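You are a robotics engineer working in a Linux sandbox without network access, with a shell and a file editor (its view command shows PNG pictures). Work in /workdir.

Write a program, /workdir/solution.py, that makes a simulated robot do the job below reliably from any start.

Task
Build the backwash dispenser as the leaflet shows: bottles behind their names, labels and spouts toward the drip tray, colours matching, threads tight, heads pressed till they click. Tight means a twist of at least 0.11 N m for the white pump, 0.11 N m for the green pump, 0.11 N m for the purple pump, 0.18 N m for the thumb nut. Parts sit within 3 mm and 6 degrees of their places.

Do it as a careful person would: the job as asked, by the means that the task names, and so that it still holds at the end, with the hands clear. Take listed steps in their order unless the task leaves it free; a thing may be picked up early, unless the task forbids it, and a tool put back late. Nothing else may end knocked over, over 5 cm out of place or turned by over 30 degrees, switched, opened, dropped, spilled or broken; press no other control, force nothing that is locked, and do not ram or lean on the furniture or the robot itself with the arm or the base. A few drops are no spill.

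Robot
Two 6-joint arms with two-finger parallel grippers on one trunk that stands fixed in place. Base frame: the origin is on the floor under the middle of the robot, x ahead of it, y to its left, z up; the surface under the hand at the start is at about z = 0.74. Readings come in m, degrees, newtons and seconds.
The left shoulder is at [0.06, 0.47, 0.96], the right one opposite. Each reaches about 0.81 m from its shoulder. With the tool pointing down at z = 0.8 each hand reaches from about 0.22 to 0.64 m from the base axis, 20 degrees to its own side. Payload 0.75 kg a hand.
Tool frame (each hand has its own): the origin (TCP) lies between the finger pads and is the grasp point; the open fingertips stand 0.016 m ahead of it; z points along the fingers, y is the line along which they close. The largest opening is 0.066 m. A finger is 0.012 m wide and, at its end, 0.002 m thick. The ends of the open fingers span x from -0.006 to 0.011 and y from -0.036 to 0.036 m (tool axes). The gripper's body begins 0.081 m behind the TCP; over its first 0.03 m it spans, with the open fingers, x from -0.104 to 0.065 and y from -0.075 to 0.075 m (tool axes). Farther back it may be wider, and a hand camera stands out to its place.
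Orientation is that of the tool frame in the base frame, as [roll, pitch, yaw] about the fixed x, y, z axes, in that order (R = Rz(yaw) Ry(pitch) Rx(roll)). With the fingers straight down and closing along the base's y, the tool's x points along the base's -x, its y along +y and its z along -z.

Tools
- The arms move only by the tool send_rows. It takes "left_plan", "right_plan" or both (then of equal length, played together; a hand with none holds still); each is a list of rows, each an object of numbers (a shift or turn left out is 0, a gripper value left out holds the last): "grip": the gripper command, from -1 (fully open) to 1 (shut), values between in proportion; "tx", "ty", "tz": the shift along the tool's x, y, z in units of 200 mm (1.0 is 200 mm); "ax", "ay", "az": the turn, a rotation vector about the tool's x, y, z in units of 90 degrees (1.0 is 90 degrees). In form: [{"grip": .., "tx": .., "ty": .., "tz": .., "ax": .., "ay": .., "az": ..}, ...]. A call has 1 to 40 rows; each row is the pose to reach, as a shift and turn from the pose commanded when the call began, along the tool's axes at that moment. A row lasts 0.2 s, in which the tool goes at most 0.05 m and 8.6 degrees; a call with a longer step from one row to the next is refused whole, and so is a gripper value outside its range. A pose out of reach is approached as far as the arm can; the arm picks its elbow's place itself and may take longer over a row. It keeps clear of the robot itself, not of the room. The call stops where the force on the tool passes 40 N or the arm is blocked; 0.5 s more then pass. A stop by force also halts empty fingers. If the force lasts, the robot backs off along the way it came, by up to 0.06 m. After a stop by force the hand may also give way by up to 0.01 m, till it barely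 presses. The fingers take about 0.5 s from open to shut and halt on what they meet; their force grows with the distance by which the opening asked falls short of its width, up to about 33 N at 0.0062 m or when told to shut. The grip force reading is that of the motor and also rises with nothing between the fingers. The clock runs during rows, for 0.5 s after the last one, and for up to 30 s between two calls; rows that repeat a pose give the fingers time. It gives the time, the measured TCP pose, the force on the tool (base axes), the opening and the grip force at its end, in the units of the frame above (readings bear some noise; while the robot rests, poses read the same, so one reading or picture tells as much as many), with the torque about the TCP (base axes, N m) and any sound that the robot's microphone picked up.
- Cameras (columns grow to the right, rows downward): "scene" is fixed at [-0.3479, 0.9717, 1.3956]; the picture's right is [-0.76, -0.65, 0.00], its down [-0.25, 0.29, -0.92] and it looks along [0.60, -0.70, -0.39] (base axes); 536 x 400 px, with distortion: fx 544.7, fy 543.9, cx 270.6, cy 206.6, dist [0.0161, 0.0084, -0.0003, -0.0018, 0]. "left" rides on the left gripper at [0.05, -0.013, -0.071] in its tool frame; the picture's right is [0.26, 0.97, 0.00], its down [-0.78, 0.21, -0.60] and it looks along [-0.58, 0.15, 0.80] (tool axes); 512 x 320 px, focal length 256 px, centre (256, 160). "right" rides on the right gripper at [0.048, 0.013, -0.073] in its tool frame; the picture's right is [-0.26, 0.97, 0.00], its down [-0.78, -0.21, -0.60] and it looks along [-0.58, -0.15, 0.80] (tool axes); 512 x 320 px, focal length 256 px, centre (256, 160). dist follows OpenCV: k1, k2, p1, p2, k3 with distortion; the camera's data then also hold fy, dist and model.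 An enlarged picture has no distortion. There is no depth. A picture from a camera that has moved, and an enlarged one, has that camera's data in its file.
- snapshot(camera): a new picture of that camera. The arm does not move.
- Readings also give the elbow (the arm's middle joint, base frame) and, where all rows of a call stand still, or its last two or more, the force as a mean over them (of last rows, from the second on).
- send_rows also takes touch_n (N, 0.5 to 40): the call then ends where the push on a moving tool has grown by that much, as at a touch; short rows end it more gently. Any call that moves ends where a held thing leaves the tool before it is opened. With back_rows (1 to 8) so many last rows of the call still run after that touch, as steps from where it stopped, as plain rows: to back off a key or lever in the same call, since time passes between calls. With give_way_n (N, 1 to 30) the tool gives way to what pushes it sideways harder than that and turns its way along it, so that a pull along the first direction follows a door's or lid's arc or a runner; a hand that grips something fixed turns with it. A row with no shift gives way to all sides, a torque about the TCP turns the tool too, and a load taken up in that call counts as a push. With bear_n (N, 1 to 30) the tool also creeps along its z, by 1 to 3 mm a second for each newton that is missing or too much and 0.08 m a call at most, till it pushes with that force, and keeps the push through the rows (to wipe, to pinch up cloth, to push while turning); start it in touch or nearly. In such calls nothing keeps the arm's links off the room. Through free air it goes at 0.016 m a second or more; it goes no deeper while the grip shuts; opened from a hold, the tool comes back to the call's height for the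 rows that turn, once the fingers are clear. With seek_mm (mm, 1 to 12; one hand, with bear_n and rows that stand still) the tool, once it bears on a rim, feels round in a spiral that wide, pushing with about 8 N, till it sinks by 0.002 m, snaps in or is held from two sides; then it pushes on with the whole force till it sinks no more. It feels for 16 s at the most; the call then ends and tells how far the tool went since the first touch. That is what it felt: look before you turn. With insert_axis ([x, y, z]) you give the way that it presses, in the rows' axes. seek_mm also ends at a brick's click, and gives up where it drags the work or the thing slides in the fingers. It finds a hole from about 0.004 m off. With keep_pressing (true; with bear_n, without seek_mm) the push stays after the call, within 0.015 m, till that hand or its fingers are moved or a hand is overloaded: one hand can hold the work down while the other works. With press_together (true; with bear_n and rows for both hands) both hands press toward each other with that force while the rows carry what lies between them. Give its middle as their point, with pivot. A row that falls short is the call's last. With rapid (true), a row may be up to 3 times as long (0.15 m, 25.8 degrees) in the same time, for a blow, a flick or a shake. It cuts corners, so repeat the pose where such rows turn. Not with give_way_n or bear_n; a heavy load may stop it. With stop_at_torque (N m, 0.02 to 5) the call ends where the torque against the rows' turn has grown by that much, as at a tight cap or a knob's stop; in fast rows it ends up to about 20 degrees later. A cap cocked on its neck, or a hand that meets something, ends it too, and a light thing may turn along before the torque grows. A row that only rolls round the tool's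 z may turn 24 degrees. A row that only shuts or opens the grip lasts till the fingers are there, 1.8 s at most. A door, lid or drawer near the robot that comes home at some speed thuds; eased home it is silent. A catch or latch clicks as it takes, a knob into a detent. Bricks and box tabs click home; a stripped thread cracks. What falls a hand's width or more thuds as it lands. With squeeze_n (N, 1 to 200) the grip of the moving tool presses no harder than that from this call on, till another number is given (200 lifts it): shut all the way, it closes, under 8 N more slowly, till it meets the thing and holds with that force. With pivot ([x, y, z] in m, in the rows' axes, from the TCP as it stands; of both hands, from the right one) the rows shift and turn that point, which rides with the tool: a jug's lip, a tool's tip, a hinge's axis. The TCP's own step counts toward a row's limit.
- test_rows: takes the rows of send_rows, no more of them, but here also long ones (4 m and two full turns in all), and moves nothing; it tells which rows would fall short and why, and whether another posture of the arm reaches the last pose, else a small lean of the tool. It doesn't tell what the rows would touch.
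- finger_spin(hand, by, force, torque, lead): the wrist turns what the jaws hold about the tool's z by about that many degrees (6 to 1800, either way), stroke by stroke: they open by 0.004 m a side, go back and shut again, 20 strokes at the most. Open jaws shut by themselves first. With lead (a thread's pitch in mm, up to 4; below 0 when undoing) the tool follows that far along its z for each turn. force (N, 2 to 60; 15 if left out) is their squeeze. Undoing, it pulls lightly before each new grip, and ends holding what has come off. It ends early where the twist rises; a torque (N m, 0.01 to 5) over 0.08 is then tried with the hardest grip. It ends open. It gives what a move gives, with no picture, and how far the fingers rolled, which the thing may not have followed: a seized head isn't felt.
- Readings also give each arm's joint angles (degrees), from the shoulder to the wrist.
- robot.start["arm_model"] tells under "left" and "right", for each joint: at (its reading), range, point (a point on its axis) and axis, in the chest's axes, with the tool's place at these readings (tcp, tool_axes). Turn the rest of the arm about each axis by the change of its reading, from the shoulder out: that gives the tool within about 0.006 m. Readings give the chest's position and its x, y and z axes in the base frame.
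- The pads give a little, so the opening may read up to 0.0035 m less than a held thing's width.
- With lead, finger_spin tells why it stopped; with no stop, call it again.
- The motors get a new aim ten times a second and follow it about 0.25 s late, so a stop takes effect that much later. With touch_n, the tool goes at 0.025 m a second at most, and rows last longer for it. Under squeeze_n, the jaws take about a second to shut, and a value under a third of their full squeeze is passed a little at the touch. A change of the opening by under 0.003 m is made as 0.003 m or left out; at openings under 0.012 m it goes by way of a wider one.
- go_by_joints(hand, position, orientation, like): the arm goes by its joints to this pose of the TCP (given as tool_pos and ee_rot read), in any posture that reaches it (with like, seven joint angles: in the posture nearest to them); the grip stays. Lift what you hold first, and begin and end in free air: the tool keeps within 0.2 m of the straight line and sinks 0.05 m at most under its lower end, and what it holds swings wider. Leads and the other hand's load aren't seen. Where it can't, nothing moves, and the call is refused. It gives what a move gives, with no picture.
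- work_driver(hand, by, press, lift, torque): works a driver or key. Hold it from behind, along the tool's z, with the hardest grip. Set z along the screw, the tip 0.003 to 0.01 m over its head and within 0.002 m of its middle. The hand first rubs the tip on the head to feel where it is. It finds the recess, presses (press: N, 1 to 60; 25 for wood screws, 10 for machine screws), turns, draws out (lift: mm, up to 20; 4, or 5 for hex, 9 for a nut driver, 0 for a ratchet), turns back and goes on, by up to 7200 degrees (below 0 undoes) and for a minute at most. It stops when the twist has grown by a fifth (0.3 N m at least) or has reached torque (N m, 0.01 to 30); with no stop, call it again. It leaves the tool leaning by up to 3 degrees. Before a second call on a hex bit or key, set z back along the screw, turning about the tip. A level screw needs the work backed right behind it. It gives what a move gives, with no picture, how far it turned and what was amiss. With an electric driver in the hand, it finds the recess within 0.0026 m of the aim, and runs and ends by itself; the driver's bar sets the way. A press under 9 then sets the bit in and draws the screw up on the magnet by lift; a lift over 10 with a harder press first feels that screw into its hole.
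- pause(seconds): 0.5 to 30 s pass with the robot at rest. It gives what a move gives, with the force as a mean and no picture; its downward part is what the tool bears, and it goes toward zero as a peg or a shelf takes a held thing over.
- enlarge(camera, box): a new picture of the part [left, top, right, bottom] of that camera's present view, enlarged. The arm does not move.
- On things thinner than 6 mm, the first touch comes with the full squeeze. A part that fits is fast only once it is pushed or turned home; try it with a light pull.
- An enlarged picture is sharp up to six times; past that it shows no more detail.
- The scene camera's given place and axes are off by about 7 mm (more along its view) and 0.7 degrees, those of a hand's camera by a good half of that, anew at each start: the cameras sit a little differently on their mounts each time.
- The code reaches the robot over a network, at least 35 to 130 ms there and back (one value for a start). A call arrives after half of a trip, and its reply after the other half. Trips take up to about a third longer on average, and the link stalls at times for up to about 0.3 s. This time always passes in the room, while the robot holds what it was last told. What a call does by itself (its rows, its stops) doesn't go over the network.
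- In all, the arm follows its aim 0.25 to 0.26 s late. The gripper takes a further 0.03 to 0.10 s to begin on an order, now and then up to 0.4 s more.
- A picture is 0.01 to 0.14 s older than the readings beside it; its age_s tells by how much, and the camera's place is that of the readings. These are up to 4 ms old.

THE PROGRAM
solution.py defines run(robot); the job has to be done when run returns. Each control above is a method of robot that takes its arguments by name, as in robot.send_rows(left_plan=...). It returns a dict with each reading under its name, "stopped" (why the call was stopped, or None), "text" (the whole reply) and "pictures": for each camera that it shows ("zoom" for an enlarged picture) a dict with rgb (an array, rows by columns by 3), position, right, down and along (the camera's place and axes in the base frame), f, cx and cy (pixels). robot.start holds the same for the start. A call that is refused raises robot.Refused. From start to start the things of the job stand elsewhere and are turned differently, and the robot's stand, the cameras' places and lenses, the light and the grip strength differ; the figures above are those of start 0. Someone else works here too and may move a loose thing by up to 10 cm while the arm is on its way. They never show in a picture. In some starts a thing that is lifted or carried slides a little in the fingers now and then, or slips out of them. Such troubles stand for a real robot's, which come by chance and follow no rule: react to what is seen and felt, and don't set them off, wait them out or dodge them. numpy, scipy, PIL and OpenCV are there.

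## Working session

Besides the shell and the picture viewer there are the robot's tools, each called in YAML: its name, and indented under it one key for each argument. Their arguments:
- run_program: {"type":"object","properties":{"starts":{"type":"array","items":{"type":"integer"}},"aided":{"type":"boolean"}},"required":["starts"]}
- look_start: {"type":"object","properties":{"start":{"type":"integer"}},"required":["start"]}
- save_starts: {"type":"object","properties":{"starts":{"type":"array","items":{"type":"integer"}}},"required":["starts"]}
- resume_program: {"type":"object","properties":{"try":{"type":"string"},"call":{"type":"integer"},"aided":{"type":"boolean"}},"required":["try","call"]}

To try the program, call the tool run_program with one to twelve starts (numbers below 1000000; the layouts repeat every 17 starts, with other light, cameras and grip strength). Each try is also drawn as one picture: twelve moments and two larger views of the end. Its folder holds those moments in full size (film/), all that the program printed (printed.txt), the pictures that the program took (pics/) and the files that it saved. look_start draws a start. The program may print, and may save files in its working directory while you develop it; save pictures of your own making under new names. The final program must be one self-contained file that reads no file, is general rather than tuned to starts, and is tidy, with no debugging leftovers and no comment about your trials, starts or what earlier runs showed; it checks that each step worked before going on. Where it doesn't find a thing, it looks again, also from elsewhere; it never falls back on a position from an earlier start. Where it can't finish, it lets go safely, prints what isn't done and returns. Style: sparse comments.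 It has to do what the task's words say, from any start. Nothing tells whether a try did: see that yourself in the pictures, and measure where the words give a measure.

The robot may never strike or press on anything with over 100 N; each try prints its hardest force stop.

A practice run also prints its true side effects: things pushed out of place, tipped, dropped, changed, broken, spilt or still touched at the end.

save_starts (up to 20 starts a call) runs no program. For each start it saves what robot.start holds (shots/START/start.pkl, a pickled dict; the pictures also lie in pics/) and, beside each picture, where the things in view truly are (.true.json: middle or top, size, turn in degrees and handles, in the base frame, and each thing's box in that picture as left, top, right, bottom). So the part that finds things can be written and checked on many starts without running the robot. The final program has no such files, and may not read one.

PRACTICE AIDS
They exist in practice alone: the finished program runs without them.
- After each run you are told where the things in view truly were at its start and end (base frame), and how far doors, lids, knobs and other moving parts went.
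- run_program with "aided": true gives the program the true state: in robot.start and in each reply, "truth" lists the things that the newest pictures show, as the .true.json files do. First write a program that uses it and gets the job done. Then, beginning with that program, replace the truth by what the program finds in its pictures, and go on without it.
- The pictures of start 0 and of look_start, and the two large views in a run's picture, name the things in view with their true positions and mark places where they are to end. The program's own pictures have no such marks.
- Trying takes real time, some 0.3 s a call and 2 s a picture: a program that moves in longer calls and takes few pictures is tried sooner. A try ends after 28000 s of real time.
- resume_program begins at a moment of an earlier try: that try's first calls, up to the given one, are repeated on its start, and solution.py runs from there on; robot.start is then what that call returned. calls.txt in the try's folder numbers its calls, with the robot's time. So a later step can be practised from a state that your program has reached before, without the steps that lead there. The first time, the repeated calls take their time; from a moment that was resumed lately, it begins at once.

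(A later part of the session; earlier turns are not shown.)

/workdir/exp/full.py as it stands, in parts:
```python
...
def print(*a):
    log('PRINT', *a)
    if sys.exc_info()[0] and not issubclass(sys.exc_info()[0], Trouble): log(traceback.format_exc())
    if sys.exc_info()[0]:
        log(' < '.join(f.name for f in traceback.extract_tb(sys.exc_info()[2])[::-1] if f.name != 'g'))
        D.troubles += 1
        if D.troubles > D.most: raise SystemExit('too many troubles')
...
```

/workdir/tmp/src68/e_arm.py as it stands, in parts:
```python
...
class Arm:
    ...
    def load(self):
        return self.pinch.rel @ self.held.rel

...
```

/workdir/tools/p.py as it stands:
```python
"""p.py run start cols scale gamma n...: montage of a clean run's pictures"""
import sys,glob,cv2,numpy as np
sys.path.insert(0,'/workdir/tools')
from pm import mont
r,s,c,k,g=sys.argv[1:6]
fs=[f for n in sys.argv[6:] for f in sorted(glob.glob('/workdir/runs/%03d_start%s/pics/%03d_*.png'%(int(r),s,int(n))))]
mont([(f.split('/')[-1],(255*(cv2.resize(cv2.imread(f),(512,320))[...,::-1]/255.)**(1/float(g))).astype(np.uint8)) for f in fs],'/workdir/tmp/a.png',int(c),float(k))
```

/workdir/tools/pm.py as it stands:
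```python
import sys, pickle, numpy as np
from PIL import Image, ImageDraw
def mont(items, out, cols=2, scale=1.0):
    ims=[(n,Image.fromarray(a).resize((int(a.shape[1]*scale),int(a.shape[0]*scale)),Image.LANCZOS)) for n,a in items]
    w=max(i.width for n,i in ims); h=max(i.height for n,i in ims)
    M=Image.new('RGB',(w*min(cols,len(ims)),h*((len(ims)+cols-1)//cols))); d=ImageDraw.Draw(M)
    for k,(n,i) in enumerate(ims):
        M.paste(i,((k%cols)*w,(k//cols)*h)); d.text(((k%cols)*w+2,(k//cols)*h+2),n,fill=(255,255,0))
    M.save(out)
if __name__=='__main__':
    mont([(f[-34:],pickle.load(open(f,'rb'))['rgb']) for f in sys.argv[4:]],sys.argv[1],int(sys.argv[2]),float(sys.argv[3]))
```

```bash
cd /workdir && cat src/h_find.py
```

```text
# ---------------------------------------------------------------- finding things

# For each kind: the tint of its bulk, that patch's height, least width and greatest distance from the middle (mm),
# and the step and period of the turns to try.
LOOKS = dict(holder=(WOOD, 105, 18, 90, 6, 180), bottle=(AMBER, 70, 25, 45, 10, 90),
             bar=(WHITE, 22, 20, 130, 3, 180), tray=(DARK, 10, 25, 95, 4, 180), grid=(WHITE | DARK, 12, 20, 95, 4, 180),
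             pump=(OWN, 20, 13, 16, 6, 360), head=(OWN, 14, 12, 12, 12, 360), nut=(BRASS, 12, 10, 14, 360, 360))
SMALL, ROUND = ('pump', 'head', 'nut'), ('pump', 'nut')
OVERTURNED = {kind: shift(z=z * MM) @ turn(EX, 180) for kind, z in dict(nut=21.6, head=31, bottle=95).items()}
GUTTER = shift(-7 * MM, 0, 40 * MM) @ turn(EY, 44) @ shift(z=-4 * MM)
# For each label: its hue, how far off that may be and its least brightness, all against the table's.
LABELS = dict(white=((-0.04, 0.07), 0.055, -0.5), green=((-0.29, -0.15), 0.15, -1), purple=((0.13, 0.5), 0.22, -1.3))


def grounded(shape, T):
    return shift(z=-apply(T, shape.corners)[:, 2].min()) @ T


def restings(part):
    """How a thing may lie, with its bulk over the origin."""
    if part.kind == 'pump':
        lying = [(17, 83), (17, 91), (17, 101), (29, 76)] + part.fallen * [(19, 114), (22, 128), (26, 143)]
        return [shift(z=z * MM) @ turn(EY, tilt) @ shift(z=-10 * MM) for z, tilt in lying]
    sides = dict(bottle=[turn(EY, tilt) for tilt in (76, 90, 106)], nut=[turn(EY, tilt) for tilt in (39, 90, 180)],
                 tray=[turn(EY, 17), turn(EY, 90)],
                 head=[turn(EY, -19), turn(EX, 180)] + [turn(EX, 83 * k) @ turn(EZ, 13 * k) for k in (-1, 1)])
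    bulk = shift(z=-part.shape.middle[2])
    return ([shift(z=z * MM) for z in ((14, 0) if part.kind == 'bar' else (0,))]
            + [grounded(part.shape, T @ bulk) for T in part.fallen * sides.get(part.kind, [])])


def lattice(*reaches):
    """Shifts of up to some mm along each axis."""
    return np.array(list(itertools.product(*[np.arange(-(r // 1.5), r // 1.5 + 1) for r in reaches]))) * 1.5 * MM


def looseness(part):
    spin = 0.01 if part.kind in ROUND else 5
    return spread(4, (5, 5, spin)) if part.kind == 'pump' or part.fallen else spread((4, 4, 0.2), (0.1, 0.1, spin))


def overlap(a, b):
    """How deep two bodies reach into each other, in mm."""
    if norm(a.middle - b.middle) > a.shape.radius + b.shape.radius + 0.01:
        return -10.0
    return -min(u.shape.distance(apply(inv(u.T) @ v.T, v.shape.points)).min() for u, v in ((a, b), (b, a))) / MM


def silhouette(pic, bodies):
    mask = np.zeros(pic.size[::-1], np.uint8)
    for body in bodies:
        for hull in body.shape.hulls:
            X = apply(body.T, hull)
            if pic.local(X)[:, 2].max() > 0:
                cv2.fillConvexPoly(mask, cv2.convexHull(np.clip(pic.project(X), -3e4, 3e4).astype(np.int32)), 1)
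    return cv2.dilate(mask, np.ones((7, 7))) > 0


class World(Bearings):
    """Knows where the things are; self.things holds those that are found."""

    def __init__(self, robot):
        super().__init__(robot)
        kinds = ['holder', 'bottle', 'bottle', 'bottle', 'tray', 'grid', 'bar', 'nut', 'nut']
        self.parts = [Part(kind, np.eye(4)) for kind in kinds]
        self.parts += [Part(kind, np.eye(4), colour) for colour in reversed(TINTS) for kind in ('pump', 'head')]
        self.names = Node(np.eye(4), self.stand, SHAPES['names'])
        self.rough = set()

    def all(self, kind, colour=None):
        return [part for part in self.parts if part.kind == kind and colour in (None, part.colour)]

    def missing(self):
        return [part for part in self.parts if part not in self.things]

    def loose(self):
        return [part for part in self.parts if part in self.things and not part.parent]

    def assembly(self):
        return [b for b in self.things if self.stand in b.chain()]

    def solids(self, part):
        return [b for b in self.things if b is not part and b.kind not in ('leaflet', 'rest')]

    def seeds(self, arm, wide, part):
        """Places where the picture shows enough of the part's colour and no known thing accounts for it."""
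        tint, height, width, reach = LOOKS[part.kind][:4]
        beneath = ['stand', 'tray', 'holder'] * (part.kind in SMALL)
        if part.fallen and not tint & DARK:
            beneath += ['stand', 'tray', 'grid', 'rest'] + ['bar'] * (part.colour != 'white')
        beneath += ['pump', 'head'] * (part.kind == 'nut')
        known = [arm.fingers] + [self.names] * (not part.fallen) + [b for b in self.things if b.kind not in beneath]
        X = wide.lift(np.dstack(np.meshgrid(*map(np.arange, wide.size))), TABLE + height * MM)
        mask = (wide.tints & (tint or TINTS[part.colour]) > 0) & ~silhouette(wide, known) & (self.inland(X) > -0.02)
        mask &= norm(X - wide.camera.p) < 0.6
        mask = cv2.morphologyEx(mask.astype(np.uint8), cv2.MORPH_CLOSE, np.ones((5, 5)))
        thick = 2 * cv2.distanceTransform(np.pad(mask, 1), cv2.DIST_L2, 3)[1:-1, 1:-1] * wide.local(X)[..., 2] / wide.f
        merit = np.where(thick > width * MM, np.minimum(thick / (width * MM), 2.2) + thick, 0)
        if part.colour == 'white':
            merit *= np.exp(2 * wide.shades[..., 2])
        for _ in range(3):
            if merit.max() > 0:
                seed = X.reshape(-1, 3)[merit.argmax()]
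                merit[norm(X - seed) < max(1.3 * reach, 25) * MM] = 0
                yield seed
        if part.fallen and wide.inside(wide.project(np.r_[part.p[:2], TABLE])):
            yield np.r_[part.p[:2], TABLE + height * MM]

    def guesses(self, wide, part, seed):
        """Poses in which the part would show at the seed."""
        step, period = LOOKS[part.kind][4:]
        for z in (0, 11, 20, 30, 114) if part.fallen else (0,):
            p = np.r_[wide.lift(wide.project(seed), seed[2] + z * MM)[:2], TABLE + z * MM]
            if not z or min(b.shape.distance(apply(inv(b.T), [p]))[0] for b in self.solids(part)) < part.shape.radius / 2:
                for T in restings(part):
                    yaws = range(0, period, step) if abs(T[2, 2]) > 0.99 else range(0, 360, min(step, 15))
                    yield from (flat(*p, yaw) @ T for yaw in yaws)

    def coloured(self, wide, part):
        """The share of the part that shows its colours; zero if the table or another part's colour shows instead."""
        X = apply(part.T, part.shape.spots)
        shown, tints = wide.shows(X, self.bodies(part)), wide.at(wide.tints, X)
        votes = {colour: (tints & tint > 0)[shown & (part.shape.tints == OWN)].sum() for colour, tint in TINTS.items()}
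        bare = (tints == BARE)[shown].sum() > (0.3 if part.kind in ('grid', *SMALL) else 0.12) * shown.sum()
        if bare or max(votes.values()) > votes.get(part.colour, 0):
            return 0
        return (tints & part.tints > 0)[shown].sum() / max(shown.sum(), 1)

    def likeness(self, wide, part, fit):
        """How far edges and colours bear a part out; zero if they, or its place, speak against it."""
        colours = self.coloured(wide, part)
        in_view = wide.shows(apply(part.T, part.shape.edges[::4, :3]), self.bodies(part)).mean()
        if fit.score(part) < 0.74 or colours < 0.35 or in_view < 0.5 or norm(part.middle - wide.camera.p) > 0.75:
            return 0
        pushed = [b for b in self.loose() if part.fallen and (part.kind not in SMALL or b.colour != part.colour)]
        sunk = max(overlap(part, b) / (3 if b in pushed else 1) for b in self.solids(part))
        buried = (TABLE - apply(part.T, part.shape.corners)[:, 2].min()) / MM
        if sunk > 8 or buried > 20 or self.inland(part.middle) < -0.07:
            return 0
        if part.kind == 'bar' and not part.fallen:
            rests = [b for b in self.things if b.kind == 'rest']
            on_rest = all((np.abs(apply(inv(b.T), part.p)[:2]) < (0.03, 0.1)).all() for b in rests)
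            if on_rest != (part.p[2] > TABLE + 7 * MM):
                return 0
        return max(fit.score(part) + 0.3 * colours - 0.015 * part.fallen * max(abs(max(sunk, buried)) - 3, 0), 0)

    def in_gutter(self, arm, wide, bar):
        """Whether the bar has fallen between the grid's handles and the bottles, whose colours it mirrors there."""
        probe, others, found = Node(self.stand.T @ GUTTER, None, bar.shape), self.bodies(bar), []
        for span in (6, 3):
            Fit([wide], self.assembly(), {arm.hand: spread(3, 0.3)}, others, span)
        for probe.T in sweep([wide], probe, [probe.T], apply(frame(probe.T), lattice(2, 120, 2)), others, 3):
            fit = Fit([wide], [probe], {probe: spread(1, 1)}, others, 2.5)
            found.append((fit.score(probe) * (fit.seen.get(probe, 0) > 45), probe.T))
        score, T = max(found, key=lambda f: f[0])
        if score > 0.8:
            bar.T = T
        return score > 0.8

    def is_phantom(self, arm, pics, tray):
        """Whether the stand's edges show where the tray would hide them, for its empty seat looks much like it."""
        ghost, others, hand = Node(inv(arm.hand.T) @ tray.T, arm.hand, tray.shape), self.bodies(tray), arm.hand.rel
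        for span in (6, 3):
            covered = Fit(pics, [self.stand], {arm.hand: spread(3, 0.3)}, others + [ghost], span)
        bare = Fit(pics, [self.stand], {}, others, 2)
        arm.hand.rel = hand
        covers = sum(bare.seen.values()) - sum(covered.seen.values())
        return covers > 5 and sum(bare.found.values()) - sum(covered.found.values()) > 0.75 * covers

    def locate(self, arm, wide, part, poses, reach, phantom=None):
        """Tries the poses, each slid by up to some mm, and keeps the best if the pictures bear it out."""
        if part.kind == 'bar' and part.fallen and self.in_gutter(arm, wide, part):
            return True
        others, hand, best = self.bodies(part), arm.hand.rel, (0, 0, part.T)
        found = search(wide, part, poses, reach, others, 2 if part.kind in SMALL else 4, 3 if phantom is None else 25)
        if phantom is not None:
            found = [f for f in found if np.abs(apply(inv(phantom) @ f[1], np.outer(pm(0.1), EY))[:, 0]).max() > 0.025]
        found = [T for score, T in found[:3] if score > max(0.3, found[0][0] - 0.08)]
        if not found:
            return False
        pics = arm.enlarge(wide, np.vstack([apply(T, part.shape.corners) for T in found])) or [wide]
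        if part.kind not in SMALL:
            step = 1.5 * MM / norm(part.shape.corners[:, :2]).max() / DEG
            poses = [about(apply(T, part.shape.middle), turn(EZ, k * step)) @ T for T in found for k in range(-4, 5)]
            found = [T for _, T in search(pics[0], part, poses, 9, others, 1.2, 4)]
        if part.fallen and part.kind in OVERTURNED:
            found += [T @ OVERTURNED[part.kind] for T in found]
            found += [about(apply(T, part.shape.middle), turn(axis, angle)) @ T
                      for T in found for axis in (EX, EY, EZ) for angle in pm(0.2 / part.shape.radius)]
        for part.T in found:
            for span in (6, 2.5):
                fit = Fit(pics, [part], {part: looseness(part), arm.hand: spread((1, 1, 2.5), 0.3)}, others, span,
                          {arm.hand: hand})
            likeness = self.likeness(wide, part, fit)
            best = max(best, (likeness * fit.seen.get(part, 0) ** (0.15 * part.fallen), likeness, part.T), key=lambda b: b[0])
            arm.hand.rel = hand
        _, likeness, part.T = best
        if likeness and part.kind == 'tray' and part.fallen and self.is_phantom(arm, pics, part):
            return phantom is None and self.locate(arm, wide, part, poses, reach, part.T)
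        if likeness:
            whole = wide.shows(apply(part.T, part.shape.spots), [arm.fingers]).all()
            near = norm(wide.camera.p - part.middle) < 0.42
            (self.rough.discard if whole and near and likeness > 1.05 else self.rough.add)(part)
        return likeness > 0

    def discover(self, arm, wide):
        failed = set()
        for part in self.missing():
            for seed in () if repr(part) in failed else self.seeds(arm, wide, part):
                if self.locate(arm, wide, part, list(self.guesses(wide, part, seed)), LOOKS[part.kind][3]):
                    self.rough.update(b for b in self.loose() if part.fallen and overlap(part, b) > -8)
                    self.things.append(part)
                    break
            else:
                failed.add(repr(part))
        self.read_labels(wide)

    def lose(self, part):
        self.things.remove(part)
        part.attach(None)
        part.forget_label()

    def survey(self, near=None):
        """Looks over the bench, from ever new places, till nothing is missing."""
        X = apply(self.bench, [(x, y, 0.015) for x in np.arange(-0.26, 0.3, 0.03) for y in np.arange(-0.6, 0.61, 0.03)])

        def around(point):
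            return np.exp(-(norm((X - point)[:, :2]) / 0.13) ** 2)
        weights = np.ones(len(X)) if near is None else 0.004 + around(near)
        for view in itertools.count():
            missing = self.missing()
            if not missing or (view > 23 and missing == self.all('holder')):
                self.parts = [part for part in self.parts if part not in missing]
                self.floor = TABLE
                return
            if view == 32:
                raise Trouble(f'cannot find: {missing}')
            self.floor = TABLE + (0.13 if any(part.shape.hi[2] > 0.1 for part in missing) else 0.06)
            if view == 3 and near is not None:
                self.rough.update(p for p in self.loose() if norm((p.middle - near)[:2]) < 0.12)
            if view in (10, 20):
                weights = np.sqrt(weights)
                for part in missing:
                    part.fallen |= view > 10 and near is not None and part.kind != 'holder'
                for part in [p for p in self.loose() if view > 10 or p in self.rough]:
                    if self.missing() and not self.recheck(part):
                        weights, self.floor = weights + around(part.middle), TABLE + 0.13
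            targets = X[self.chance.choice(len(X), 9, p=weights / weights.sum())]
            views = [(self.vantage(arm, X, weights * (0.6 if arm in self.parked else 1), targets,
                                   (0.33 if view < 12 else 0.26,), self.things), arm) for arm in self.arms]
            (_, q), arm = max(views, key=lambda v: v[0][0])
            self.go(arm, q)
            wide = arm.picture()
            self.discover(arm, wide)
            c = wide.local(X)
            seen = arm.sees(c) * np.minimum(0.33 / norm(c), 1) ** 2
            weights *= 1 - seen * np.where(hidden(arm.camera.p, X, self.things), 0.35, 0.8)

    def view(self, part):
        """Takes a wide picture from where the part shows best."""
        X = apply(part.T, part.shape.middle + 1.25 * (part.shape.points[::7] - part.shape.middle))
        X[:, 2] = np.maximum(X[:, 2], TABLE + 0.01)
        far = 0.18 + part.shape.radius * 0.8
        targets = part.middle + self.chance.normal(0, (0.02, 0.02, 0), (2, 3))

        def wish(Q, C):
            """A new place, and not from straight above, where metal glares."""
            overhead = unit(C[:, :3, 3] - part.middle)[:, 2] > 0.93
            return np.minimum(0.7 + np.abs(Q - arm.q).max(1) / 100, np.where(overhead, 0.7, 1))
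        views = []
        for arm in self.arms:
            views.append((self.vantage(arm, X, 0.85 if arm in self.parked else 1, targets, far * np.array([1, 1.3, 1.7]),
                                       self.solids(part), far, wish), arm))
        (_, q), arm = max(views, key=lambda v: v[0][0])
        self.go(arm, q)
        return arm, arm.picture()

    def recheck(self, part):
        arm, wide = self.view(part)
        poses = [about(part.middle, turn(EZ, k * LOOKS[part.kind][4])) @ part.T for k in (-1, 0, 1)]
        if self.locate(arm, wide, part, poses, LOOKS[part.kind][3] * 0.6 + 20 if part in self.rough else 20):
            self.read_labels(wide)
            return True
        self.lose(part)
        self.discover(arm, wide)
        return False

    def inspect(self, part):
        """Looks closely at a part that lies on the bench, and for it if it is gone."""
        for _ in range(3):
            if part in self.things and self.recheck(part):
                return
            self.survey(part.middle)

    def regain(self):
        for part in self.missing():
            self.survey(part.middle)

    def label(self, bottle, face):
        """Points on the label if it is on this face, and the way the face looks."""
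        F = bottle.T @ turn(EZ, 90 * face)
        return apply(F, np.array([(-27.5, y, z) for z in range(23, 75, 7) for y in range(-10, 11, 5)]) * MM), -F[:3, 0]

    def faces_shown(self, wide, bottle):
        """For each face that the picture shows plainly, the colour of its label, or None if it has none."""
        probe, read = Node(bottle.T, None, SHAPES['bottle']), {}
        for span in (8, 3):
            fit = Fit([wide], [probe], {probe: spread((5, 5, 1), (0.3, 0.3, 1))}, self.bodies(bottle), span)
        for face in range(4) if fit.score(probe) > 0.6 else ():
            X, normal = self.label(probe, face)
            shown = wide.shows(X, self.bodies(bottle))
            if shown.mean() > 0.4 and unit(wide.camera.p - X.mean(0)) @ normal > 0.22:
                shades = wide.at(wide.shades, X[shown])
                r, b, light = np.median(shades[shades[:, 2] >= np.median(shades[:, 2])], axis=0)
                for colour, (hue, slack, dimmest) in LABELS.items():
                    share = np.mean(norm(shades[:, :2] - hue) < slack + 0.03)
                    if norm(np.subtract((r, b), hue)) < slack and light > dimmest and share > 0.6:
                        read[face] = colour
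                if r > 0.03 and b < 0.05 and norm(wide.camera.p - bottle.middle) < 0.4 and tilt_of(bottle.T) < 25:
                    read[face] = None
        return read

    def read_labels(self, wide):
        bottles = self.all('bottle')
        if any(bottle not in self.things for bottle in bottles):
            return      # one that is not found yet may stand in front of another
        for bottle in [bottle for bottle in bottles if bottle.shape is not SHAPES['labelled']]:
            for face, colour in self.faces_shown(wide, bottle).items():
                if colour and self.all('bottle', colour) in ([], [bottle]):
                    bottle.colour, bottle.faces, bottle.shape = colour, {face}, SHAPES['labelled']
                if not colour and len(bottle.faces) > 1:
                    bottle.faces.discard(face)
            if len(bottle.faces) == 1:
                bottle.T, bottle.faces = bottle.T @ turn(EZ, 90 * bottle.faces.pop()), {0}
        unread = [bottle for bottle in bottles if not bottle.colour]
        if len(unread) == 1:
            unread[0].colour, = set(LABELS) - {bottle.colour for bottle in bottles}

    def view_face(self, bottle, face):
        """A picture of one face of the bottle, if a camera can get to see it."""
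        X, normal = self.label(bottle, face)
        targets = X.mean(0) + self.chance.normal(0, 0.04, (4, 3))
        views = [(self.vantage(arm, X, 1 / len(X), targets, (0.17, 0.22, 0.3), self.things, 0.3,
                               lambda Q, C: np.clip(unit(C[:, :3, 3] - X.mean(0)) @ normal - 0.25, 0, 0.3)), arm)
                 for arm in self.arms]
        (gain, q), arm = max(views, key=lambda v: v[0][0])
        if gain <= 0.005:
            return None
        self.go(arm, q)
        return arm.picture()

    def seek_label(self, bottle):
        """Looks at the faces not yet seen; tells whether the label is known after that."""
        for face in list(bottle.faces) * 2:
            unsure = face in bottle.faces and not (bottle.colour and len(bottle.faces) == 1)
            if unsure and (wide := self.view_face(bottle, face)):
                self.read_labels(wide)
        return bottle.colour and len(bottle.faces) == 1

    def explore(self):
        for part in self.loose():
            self.lose(part)
        self.calibrate()
        self.bench = self.stand.T
        self.bounds = self.stand.p[1] - 0.55, self.stand.p[1] + 0.7
        self.survey()
        outermost = min(apply(part.T, part.shape.corners)[:, 1].min() for part in self.parts)
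        self.bounds = min(self.bounds[0], outermost - 0.13), self.bounds[1]
        for part in self.parts:
            if part in self.rough:
                self.inspect(part)
        bar, = self.all('bar')
        self.things.append(Part('rest', flat(*bar.p[:2], TABLE, yaw_of(bar.T))))
```

```bash
cd /workdir && python3 tools/p.py 58 335 3 1.0 1.3 1049 1051 1055 1057 1062 1064; ls runs/058_start335/pics | sort -n | awk -F_ '$1>=1000 && $1<=1075' | grep png | tr '\n' ' '; for n in 1049 1051 1055 1057 1062 1064; do python3 - <<E
import json
j=json.load(open('/workdir/runs/058_start335/pics/${n}_right.json')); print($n,{k:j[k] for k in ('position','along','right')})
E
done
```

```text
1004_left.png 1009_left.png 1015_left.png 1020_left.png 1026_left.png 1035_right.png 1037_right.png 1049_right.png 1051_right.png 1052_zoom.png 1055_right.png 1057_right.png 1062_right.png 1064_right.png 1071_right.png 1073_right.png 1074_zoom.png 1075_zoom.png 1049 {'position': [0.641, -0.2701, 0.9812], 'along': [0.3361, 0.5208, -0.7847], 'right': [0.9177, -0.3688, 0.1482]}
1051 {'position': [0.6266, -0.3467, 0.9112], 'along': [0.246, 0.6059, -0.7566], 'right': [0.3014, -0.7897, -0.5345]}
1055 {'position': [0.6343, -0.3017, 0.8352], 'along': [0.9684, 0.2072, -0.1386], 'right': [-0.181, 0.9667, 0.181]}
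1057 {'position': [0.6553, -0.3004, 0.8103], 'along': [0.9673, 0.2057, -0.1488], 'right': [-0.1777, 0.9672, 0.1818]}
1062 {'position': [0.6703, -0.2949, 0.8389], 'along': [0.9594, 0.2282, -0.1657], 'right': [-0.1976, 0.9632, 0.1823]}
1064 {'position': [0.4378, -0.2854, 0.8429], 'along': [0.2513, 0.9571, -0.1442], 'right': [-0.9537, 0.2703, 0.1321]}
```

View /workdir/tmp/a.png

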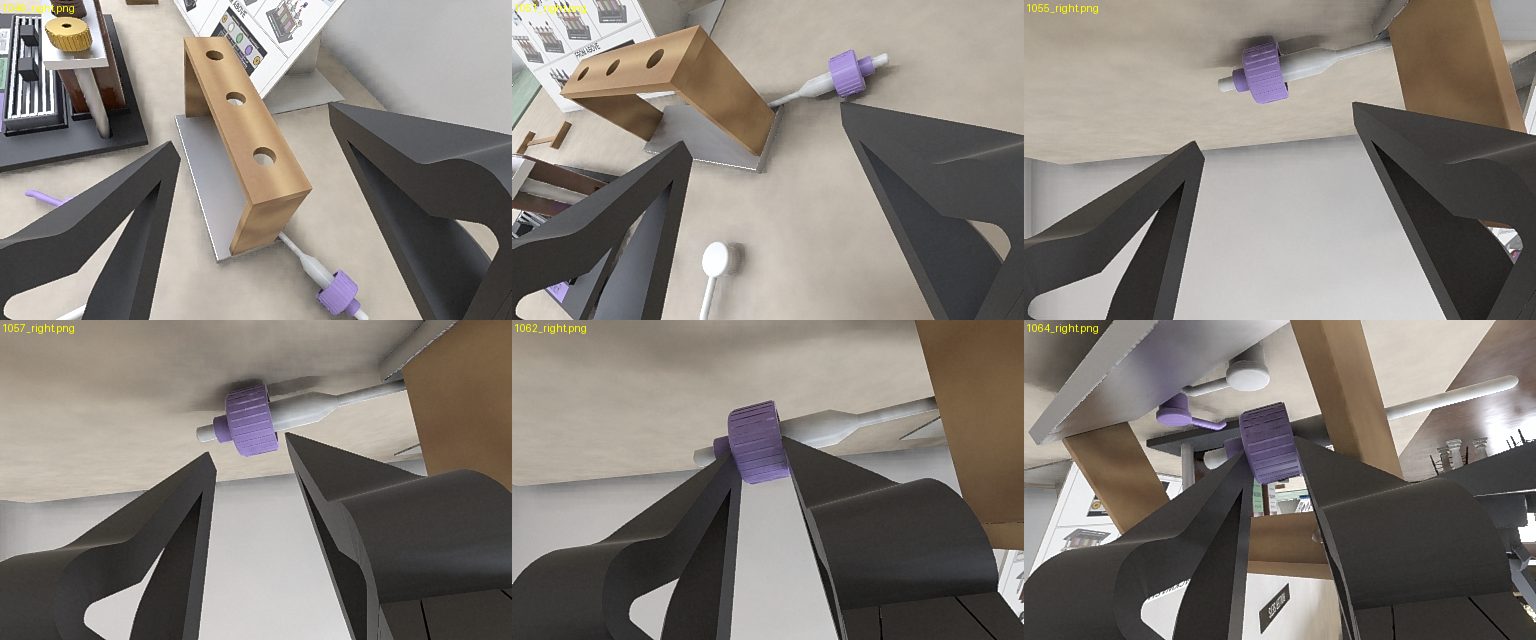

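```bash
cd /workdir && cat src/b_shape.py; sed -n 1,189p src/c_models.py
```

```text
# ---------------------------------------------------------------- shapes

OWN, WHITE, GREEN, PURPLE, BRASS, WOOD, AMBER, DARK, BARE = 0, 1, 2, 4, 8, 16, 32, 64, 128
TINTS = dict(white=WHITE, green=GREEN, purple=PURPLE)


class Shape:
    """Convex solids (to hide and to hit), edges (to fit) and coloured spots (to recognise), given in mm.

    An edge has an outer side, a rounding radius and a polarity (1: brighter outside).
    """

    def __init__(self):
        self.hulls, self.rows, self.spots, self.tints = [], [], np.zeros((0, 3)), np.zeros(0, int)

    def paint(self, tint, x, y, z):
        X = np.array(list(itertools.product(*map(np.atleast_1d, (x, y, z))))) * MM
        self.spots, self.tints = np.r_[self.spots, X], np.r_[self.tints, [tint] * len(X)]

    def hull(self, points):
        self.hulls.append(np.array(points, float) * MM)

    def box(self, x, y, z):
        self.hull(list(itertools.product(x, y, z)))

    def rod(self, a, b, ra, rb=None, outline=1.0, pol=0):
        rb = ra if rb is None else rb
        a, b = np.array(a, float), np.array(b, float)
        t = np.arange(12) * np.pi / 6
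        rim = apply(align(EZ, b - a), np.c_[np.cos(t), np.sin(t), 0 * t])
        self.hull(np.r_[a + ra * rim, b + rb * rim])
        for side in (1, -1) if outline else ():
            self.edge(a, b, (0, 0, 0), (side * ra, side * rb), pol, outline)

    def drum(self, z0, z1, r0, r1=None, at=(0, 0), **kw):
        self.rod((*at, z0), (*at, z1), r0, r1, **kw)

    def curve(self, points, tangents, out, radius, pol, weight):
        n = len(points)
        one = np.ones((n, 1))
        self.rows.append(np.c_[points * MM, unit(tangents) * one, out * one, radius * MM * np.ones(n),
                               pol * one, weight * one, np.arange(n) - n // 2, len(self.rows) * one])

    def count(self, length):
        return max(2, int(length + 0.5))

    def edge(self, a, b, out, radius=0.0, pol=0, weight=1.0):
        a, b = np.array(a, float), np.array(b, float)
        n = self.count(norm(b - a))
        s = (np.arange(n) + 0.5) / n
        self.curve(a + s[:, None] * (b - a), b - a, np.array(out), np.interp(s, (0, 1), np.ones(2) * radius),
                   pol, weight)

    def ring(self, z, r, at=(0, 0), up=0.0, radius=0.0, pol=0, weight=1.0):
        n = self.count(2 * np.pi * r)
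        t = np.arange(n) * 2 * np.pi / n
        out = np.c_[np.cos(t), np.sin(t), 0 * t]
        self.curve((r - radius) * out + (*at, z - radius * np.sign(up)), np.cross(EZ, out), out + up * EZ,
                   radius, pol, weight)

    def rect(self, x, y, z, up=0.0, radius=0.0, pol=0, weight=1.0, trim=0.5):
        z = z - radius * np.sign(up)
        for i, s in enumerate((-1, 1)):
            u, v = x[i] - s * radius, y[i] - s * radius
            self.edge((u, y[0] + trim, z), (u, y[1] - trim, z), (s, 0, up), radius, pol, weight)
            self.edge((x[0] + trim, v, z), (x[1] - trim, v, z), (0, s, up), radius, pol, weight)

    def uprights(self, x, y, z, radius=0.0, pol=0, weight=1.0):
        for (u, a), (v, b) in itertools.product(zip(x, (-1, 1)), zip(y, (-1, 1))):
            u, v = u - a * radius, v - b * radius
            self.edge((u, v, z[0]), (u, v, z[1]), (a, b, 0), radius, pol, weight)

    def block(self, x, y, z, radius=0.0, pol=0, weight=1.0, foot=0.5):
        self.box(x, y, z)
        self.rect(x, y, z[1], 1, radius, pol, weight, radius + 0.5)
        self.uprights(x, y, (z[0] + radius, z[1] - radius), radius, pol, weight)
        if foot:
            self.rect(x, y, z[0], -1, radius, pol, weight * foot, radius + 0.5)

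    def walls(self, x, y, z, thick, bevel=0.0):
        X, Y = (x[0] - thick, x[1] + thick), (y[0] - thick, y[1] + thick)
        heights = (z[0], z[1] - bevel, *z)
        for i in (0, 1):
            self.hull([(u, v, w) for v in Y for u, w in zip((x[i], x[i], X[i], X[i]), heights)])
            self.hull([(u, v, w) for u in X for v, w in zip((y[i], y[i], Y[i], Y[i]), heights)])
        return X, Y

    def done(self):
        planes = [np.unique(ConvexHull(h).equations.round(6), axis=0) for h in self.hulls]
        self.planes = np.vstack(planes).astype(np.float32)
        self.starts = np.cumsum([0] + [len(p) for p in planes[:-1]])
        self.corners = np.vstack(self.hulls)
        self.lo, self.hi = self.corners.min(0), self.corners.max(0)
        self.middle = (self.lo + self.hi) / 2
        self.radius = norm(self.corners - self.middle).max()
        self.edges = np.vstack(self.rows) if self.rows else np.zeros((0, 14))
        return self

    def points(self):
        step, out = np.clip(self.radius / 12, 4 * MM, 20 * MM), []
        for hull in self.hulls:
            X = []
            for a, b, c in hull[ConvexHull(hull).simplices]:
                n = int(2 * norm(np.array([a - b, b - c, c - a])).max() / step) + 1
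                i, j = np.tril_indices(n + 1)
                X.append(a + np.outer(i / n, b - a) + np.outer(j / n, c - b))
            X = np.vstack(X)
            X = X[np.argsort(-norm((X - hull.mean(0)) / np.ptp(hull, axis=0)))]
            out.append(X[np.unique(np.round(X / step), axis=0, return_index=True)[1]])
        return np.vstack(out)

    def distance(self, X):
        """A lower bound on each point's distance to the shape; negative inside."""
        d = X.astype(np.float32) @ self.planes[:, :3].T + self.planes[:, 3]
        return np.maximum.reduceat(d, self.starts, axis=1).min(1)

    def hides(self, eye, X, grow):
        """Whether the shape, grown by some length, lies between the eye and each point."""
        a = self.planes[:, :3] @ eye.astype(np.float32) + self.planes[:, 3] - np.float32(grow)
        b = (X - eye).astype(np.float32) @ self.planes[:, :3].T + np.float32(1e-12)
        t = -a / b
        enter = np.maximum.reduceat(np.where(b < 0, t, 0), self.starts, axis=1)
        leave = np.minimum.reduceat(np.where(b > 0, t, 1), self.starts, axis=1)
        return (np.maximum(enter, 0) < np.minimum(leave, 1)).any(1)


def pm(half, middle=0.0):
    return middle - half, middle + half


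class Node:
    """A pose relative to a parent, with a shape if it is a body."""

    def __init__(self, rel, parent=None, shape=None, eye=None):
        self.rel, self.parent, self.shape, self.colour = rel, parent, shape, None
        self.eye = eye      # a camera that the body carries, and hides nothing from

    @property
    def T(self):
        return self.rel if self.parent is None else self.parent.T @ self.rel

    @T.setter
    def T(self, T):
        self.rel = T if self.parent is None else inv(self.parent.T) @ T

    @property
    def p(self):
        return self.T[:3, 3]

    @property
    def middle(self):
        return apply(self.T, self.shape.middle)

    @property
    def tints(self):
        return np.where(self.shape.tints == OWN, TINTS.get(self.colour, 0), self.shape.tints)

    def attach(self, parent):
        T = self.T
        self.parent = parent
        self.T = T

    def chain(self):
        return [self] + (self.parent.chain() if self.parent else [])



# ---------------------------------------------------------------- the parts and the hand (mm)
# The stand's x points away from the robot, its y to the left. Labels and spouts face -x.

PLATE, ROW, PITCH, POST, TRAY_X = 12.0, 36.0, 70.0, 128.0, -24.0
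BAR_Z, STUD_TOP = 108.0, 128.0


def built(build, *args):
    s = Shape()
    build(s, *args)
    return s.done()


def stand_shape(s):
    s.block(pm(75.85), pm(145.7), (3.7, PLATE), 1.1, pol=1)
    pockets = [(TRAY_X, 0, 23.8, 106.8, 18.3)]
    for y in (-PITCH, 0, PITCH):
        s.rect((-72.3, -55.65), pm(31.4, y), 12.6, pol=-1)
        pockets.append((ROW, y, 27.65, 27.65, 21.2))
    for x, y, width, length, z in pockets:
        s.rect(pm(width, x), pm(length, y), z - 2.6, weight=0.25)
        s.rect(*s.walls(pm(width, x), pm(length, y), (PLATE, z), 2, 2.6), z, weight=0.25)
    for y in (-POST, POST):
        s.drum(PLATE, BAR_Z, 6.3, at=(ROW, y))
        s.ring(BAR_Z, 6.3, (ROW, y), 1)
        s.drum(BAR_Z, STUD_TOP - 1.5, 2.95, at=(ROW, y))
        s.ring(STUD_TOP, 2.6, (ROW, y), 1, 1.5)


def bottle_shape(s, label):
    s.paint(AMBER, (-14, 0, 14), (-14, 0, 14), 90)
    s.hull([(a * x, b * y, z) for a in (-1, 1) for b in (-1, 1) for w, z in ((26, 0), (26, 92), (22, 96))
            for x, y in ((w, w - 4), (w - 4, w))])
    s.uprights(pm(26.05), pm(26.05), (3, 92), 8.8)
    s.rect(pm(26), pm(26), 0, -1, 3.2, trim=6)
    s.rect(pm(26), pm(26), 94.2, 1, 3.2, trim=6)
    s.drum(96, 124, 12.3)
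    s.ring(124, 12.3, up=1)
    s.ring(124, 8.8, pol=1)
    for k, z in ((-1, 17.5), (1, 77.8)) if label else ():
        s.edge((-26, k * 18.3, 17.5), (-26, k * 18.3, 77.8), (0, k, 0), pol=-1)
        s.edge((-26, -18, z), (-26, 18, z), (0, 0, k), pol=-1)


def bar_shape(s):
    s.paint(WHITE, pm(11), (-138, -115, -95, -35, 35, 95, 115, 138), 7)
    s.block(pm(21), pm(144), (0, 8))
    for y, r in ((-PITCH, 13.3), (0, 13.3), (PITCH, 13.3), (-POST, 3.4), (POST, 3.4)):
        s.ring(8, r, (0, y))


def tray_shape(s):
    s.paint(DARK, pm(12), (-98, -75, -40, 0, 40, 75, 98), 9)
    s.box(pm(23), pm(105), (0, 2.5))
    s.walls(pm(21), pm(103), (0, 16.5), 2)
    s.rect(pm(23.2), pm(105.1), 18.3, 1, 2.7, trim=3)
    s.rect(pm(23.2), pm(105.1), 0, -1, 2.7, weight=0.4, trim=3)
    for k in (-1, 1):
        s.edge((k * 21, -100, 16.5), (k * 21, 100, 16.5), (-k, 0, 1))
        s.edge((-18, k * 103, 16.5), (18, k * 103, 16.5), (0, -k, 1))


def grid_shape(s):
    s.paint(DARK, 0, (-39, -31, 31, 39), 23)
    s.paint(WHITE | DARK, pm(10), (-95, -65, 0, 65, 95), 12)
    s.box(pm(19), pm(101), (0, 14))
    s.rect(pm(19.1), pm(101), 14, 1)
    s.rect(pm(19.1), pm(101), 0, -1, 0.2, weight=0.5)
    for y in (-35, 35):
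        s.block(pm(7.5), pm(12, y), (14, 30.3), 3.7, pol=1, weight=2, foot=0.3)
    for x in (-14, -7, 0, 7, 14):
        s.rect(pm(2, x), pm(96.5), 14, pol=1, weight=0.15)


def nut_shape(s):
    s.paint(BRASS, pm(6), pm(6), 11)
    s.drum(4.6, 16.5, 13.7)
    s.drum(0, 4.6, 8, outline=0)
    s.ring(17, 13.7, up=1, radius=1.5)
    s.ring(4.6, 13.7, up=-1, weight=0.7)
    s.ring(17, 3.1, weight=2)
    s.ring(0, 3.1, weight=2)
    s.ring(0, 8, up=-1)


def head_shape(s):
    s.paint(OWN, pm(5), pm(5), 12)
    s.paint(OWN, (-20, -26, -32, -37), 0, 15)
    s.drum(14, 19, 12.8)
    s.drum(0, 14, 10.9)
    s.ring(19, 12.8, up=1, radius=1.4)
    s.ring(14, 12.8, up=-1, weight=0.4)
    s.ring(0, 10.9, up=-1)
    s.rod((-12.5, 0, 15.1), (-39, 0, 15.1), 3.05)
    s.rod((-39, 0, 15.1), (-44.5, 0, 11.5), 3.05)


def pump_shape(s):
    s.paint(OWN, pm(7), pm(7), 11)
    s.paint(WHITE, 0, 0, (-15, -25, -55, -80))
    s.drum(0, 19, 16.7)
    s.ring(19.4, 16.7, up=1, radius=1.1)
    s.ring(0, 16.7, up=-1)
    s.drum(19.4, 29.3, 6.8)
    s.ring(29.3, 6.8, up=1)
    s.drum(29.3, 39.7, 4.1)
    s.ring(40.1, 4.1, up=1, radius=0.7)
    s.drum(-24, 0, 7.55)
    s.drum(-36, -24, 2.7, 7.55)
    s.drum(-98, -36, 2.7)
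    s.ring(-99, 2.7, up=-1, radius=1.5)


def holder_shape(s):
    s.paint(WOOD, pm(11), pm(31), 109)
    s.paint(WOOD, 0, pm(91), (35, 80))
    s.block(pm(35), pm(95), (0, 9.3), weight=0.6)
    s.block(pm(21.8), pm(94.3), (105.2, 113))
    for y in (pm(3.7, -90.6), pm(3.7, 90.6)):
        s.box(pm(21.8), y, (9.3, 105.2))
        s.uprights(pm(21.8), y, (9.3, 105.2))
    for y in (-62, 0, 62):
        s.ring(113, 8.3, (0, y))


def rest_shape(s):
    s.box(pm(8), pm(105), (0, 12))
    for y in (-99, 99):
        s.box(pm(30), pm(6, y), (0, 14))


def leaflet_shape(s):
    s.paint(WHITE, 8, (-190, -15, 20, 190), 14)
    s.hull([(x, y, z) for y in pm(210) for x, z in ((0, 0), (193, 0), (153, 265))])
    up = apply(turn(EY, -60), EX)
    for across, along, pol in ((pm(210), (0, 306), -1), ((-168, -35), (12, 79), 1)):
        for k, y, v in zip((-1, 1), across, along):
            s.edge(y * EY + along[0] * up, y * EY + along[1] * up, k * EY, pol=pol)
            s.edge(across[0] * EY + v * up, across[1] * EY + v * up, k * up, pol=pol)


@functools.lru_cache
def finger_shape(gap, grow=0.0):
    s = Shape()
    for k in (1, -1):
        def slab(x, y, z):
            return [(u + a, k * (gap / 2 + v + b), z) for u, a in zip(x, pm(grow)) for v, b in zip(y, pm(grow))]
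        tip, root = slab((-0.7, 9.1), (0, 2.1), 15.6 + grow), slab((-20.9, 20.3), (5.6, 26.4), -40)
        s.hull(tip + root)
        s.hull(root + slab((-28, 28), (5.6, 28), -50) + slab((-22, 22), (5.6, 26), -73))
        s.edge(tip[0], tip[2], (0, -k, 1), pol=1, weight=2)
        s.edge(tip[0], root[0], (-1, -k, 0), pol=1)
        s.edge(tip[3], root[3], (1, k, 0), pol=1)
    return s.done()


@functools.lru_cache
def hand_shape(gap, side):
    """The hand, with its body a little too large; without a gap, the body alone."""
    s = Shape()
    s.hulls = [] if gap is None else list(finger_shape(gap).hulls)
    s.box(pm(23), pm(77), (-103, -73))
    s.hull([(x, y, z) for y in pm(24) for x, z in ((-30, -150), (-30, -103), (-97, -84), (-107, -100), (-107, -140))])
    s.hull([(x, y, z) for y in pm(14, -14 * side) for x, z in ((20, -78), (51, -67), (67, -79), (57, -94), (20, -94))])
    s.box(pm(35), pm(36), (-235, -100))
    return s.done()


SHAPES = dict(stand=built(stand_shape), tray=built(tray_shape), grid=built(grid_shape), bar=built(bar_shape),
              bottle=built(bottle_shape, False), labelled=built(bottle_shape, True), nut=built(nut_shape),
              pump=built(pump_shape), head=built(head_shape), holder=built(holder_shape),
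              names=built(Shape.box, (-72, -56), pm(102), (12, 12.6)), rest=built(rest_shape), leaflet=built(leaflet_shape))


class Part(Node):
    def __init__(self, kind, T, colour=None):
        super().__init__(T, None, SHAPES[kind])
        self.kind, self.colour = kind, colour
        self.faces = {0, 1, 2, 3}       # where a bottle's label may be
        self.fallen = False             # whether it may lie any way up, and on other things

    def forget_label(self):
        if self.kind == 'bottle':
            self.shape, self.colour, self.faces = SHAPES['bottle'], None, {0, 1, 2, 3}

    def __repr__(self):
        return f'{self.colour} {self.kind}' if self.colour else self.kind
```

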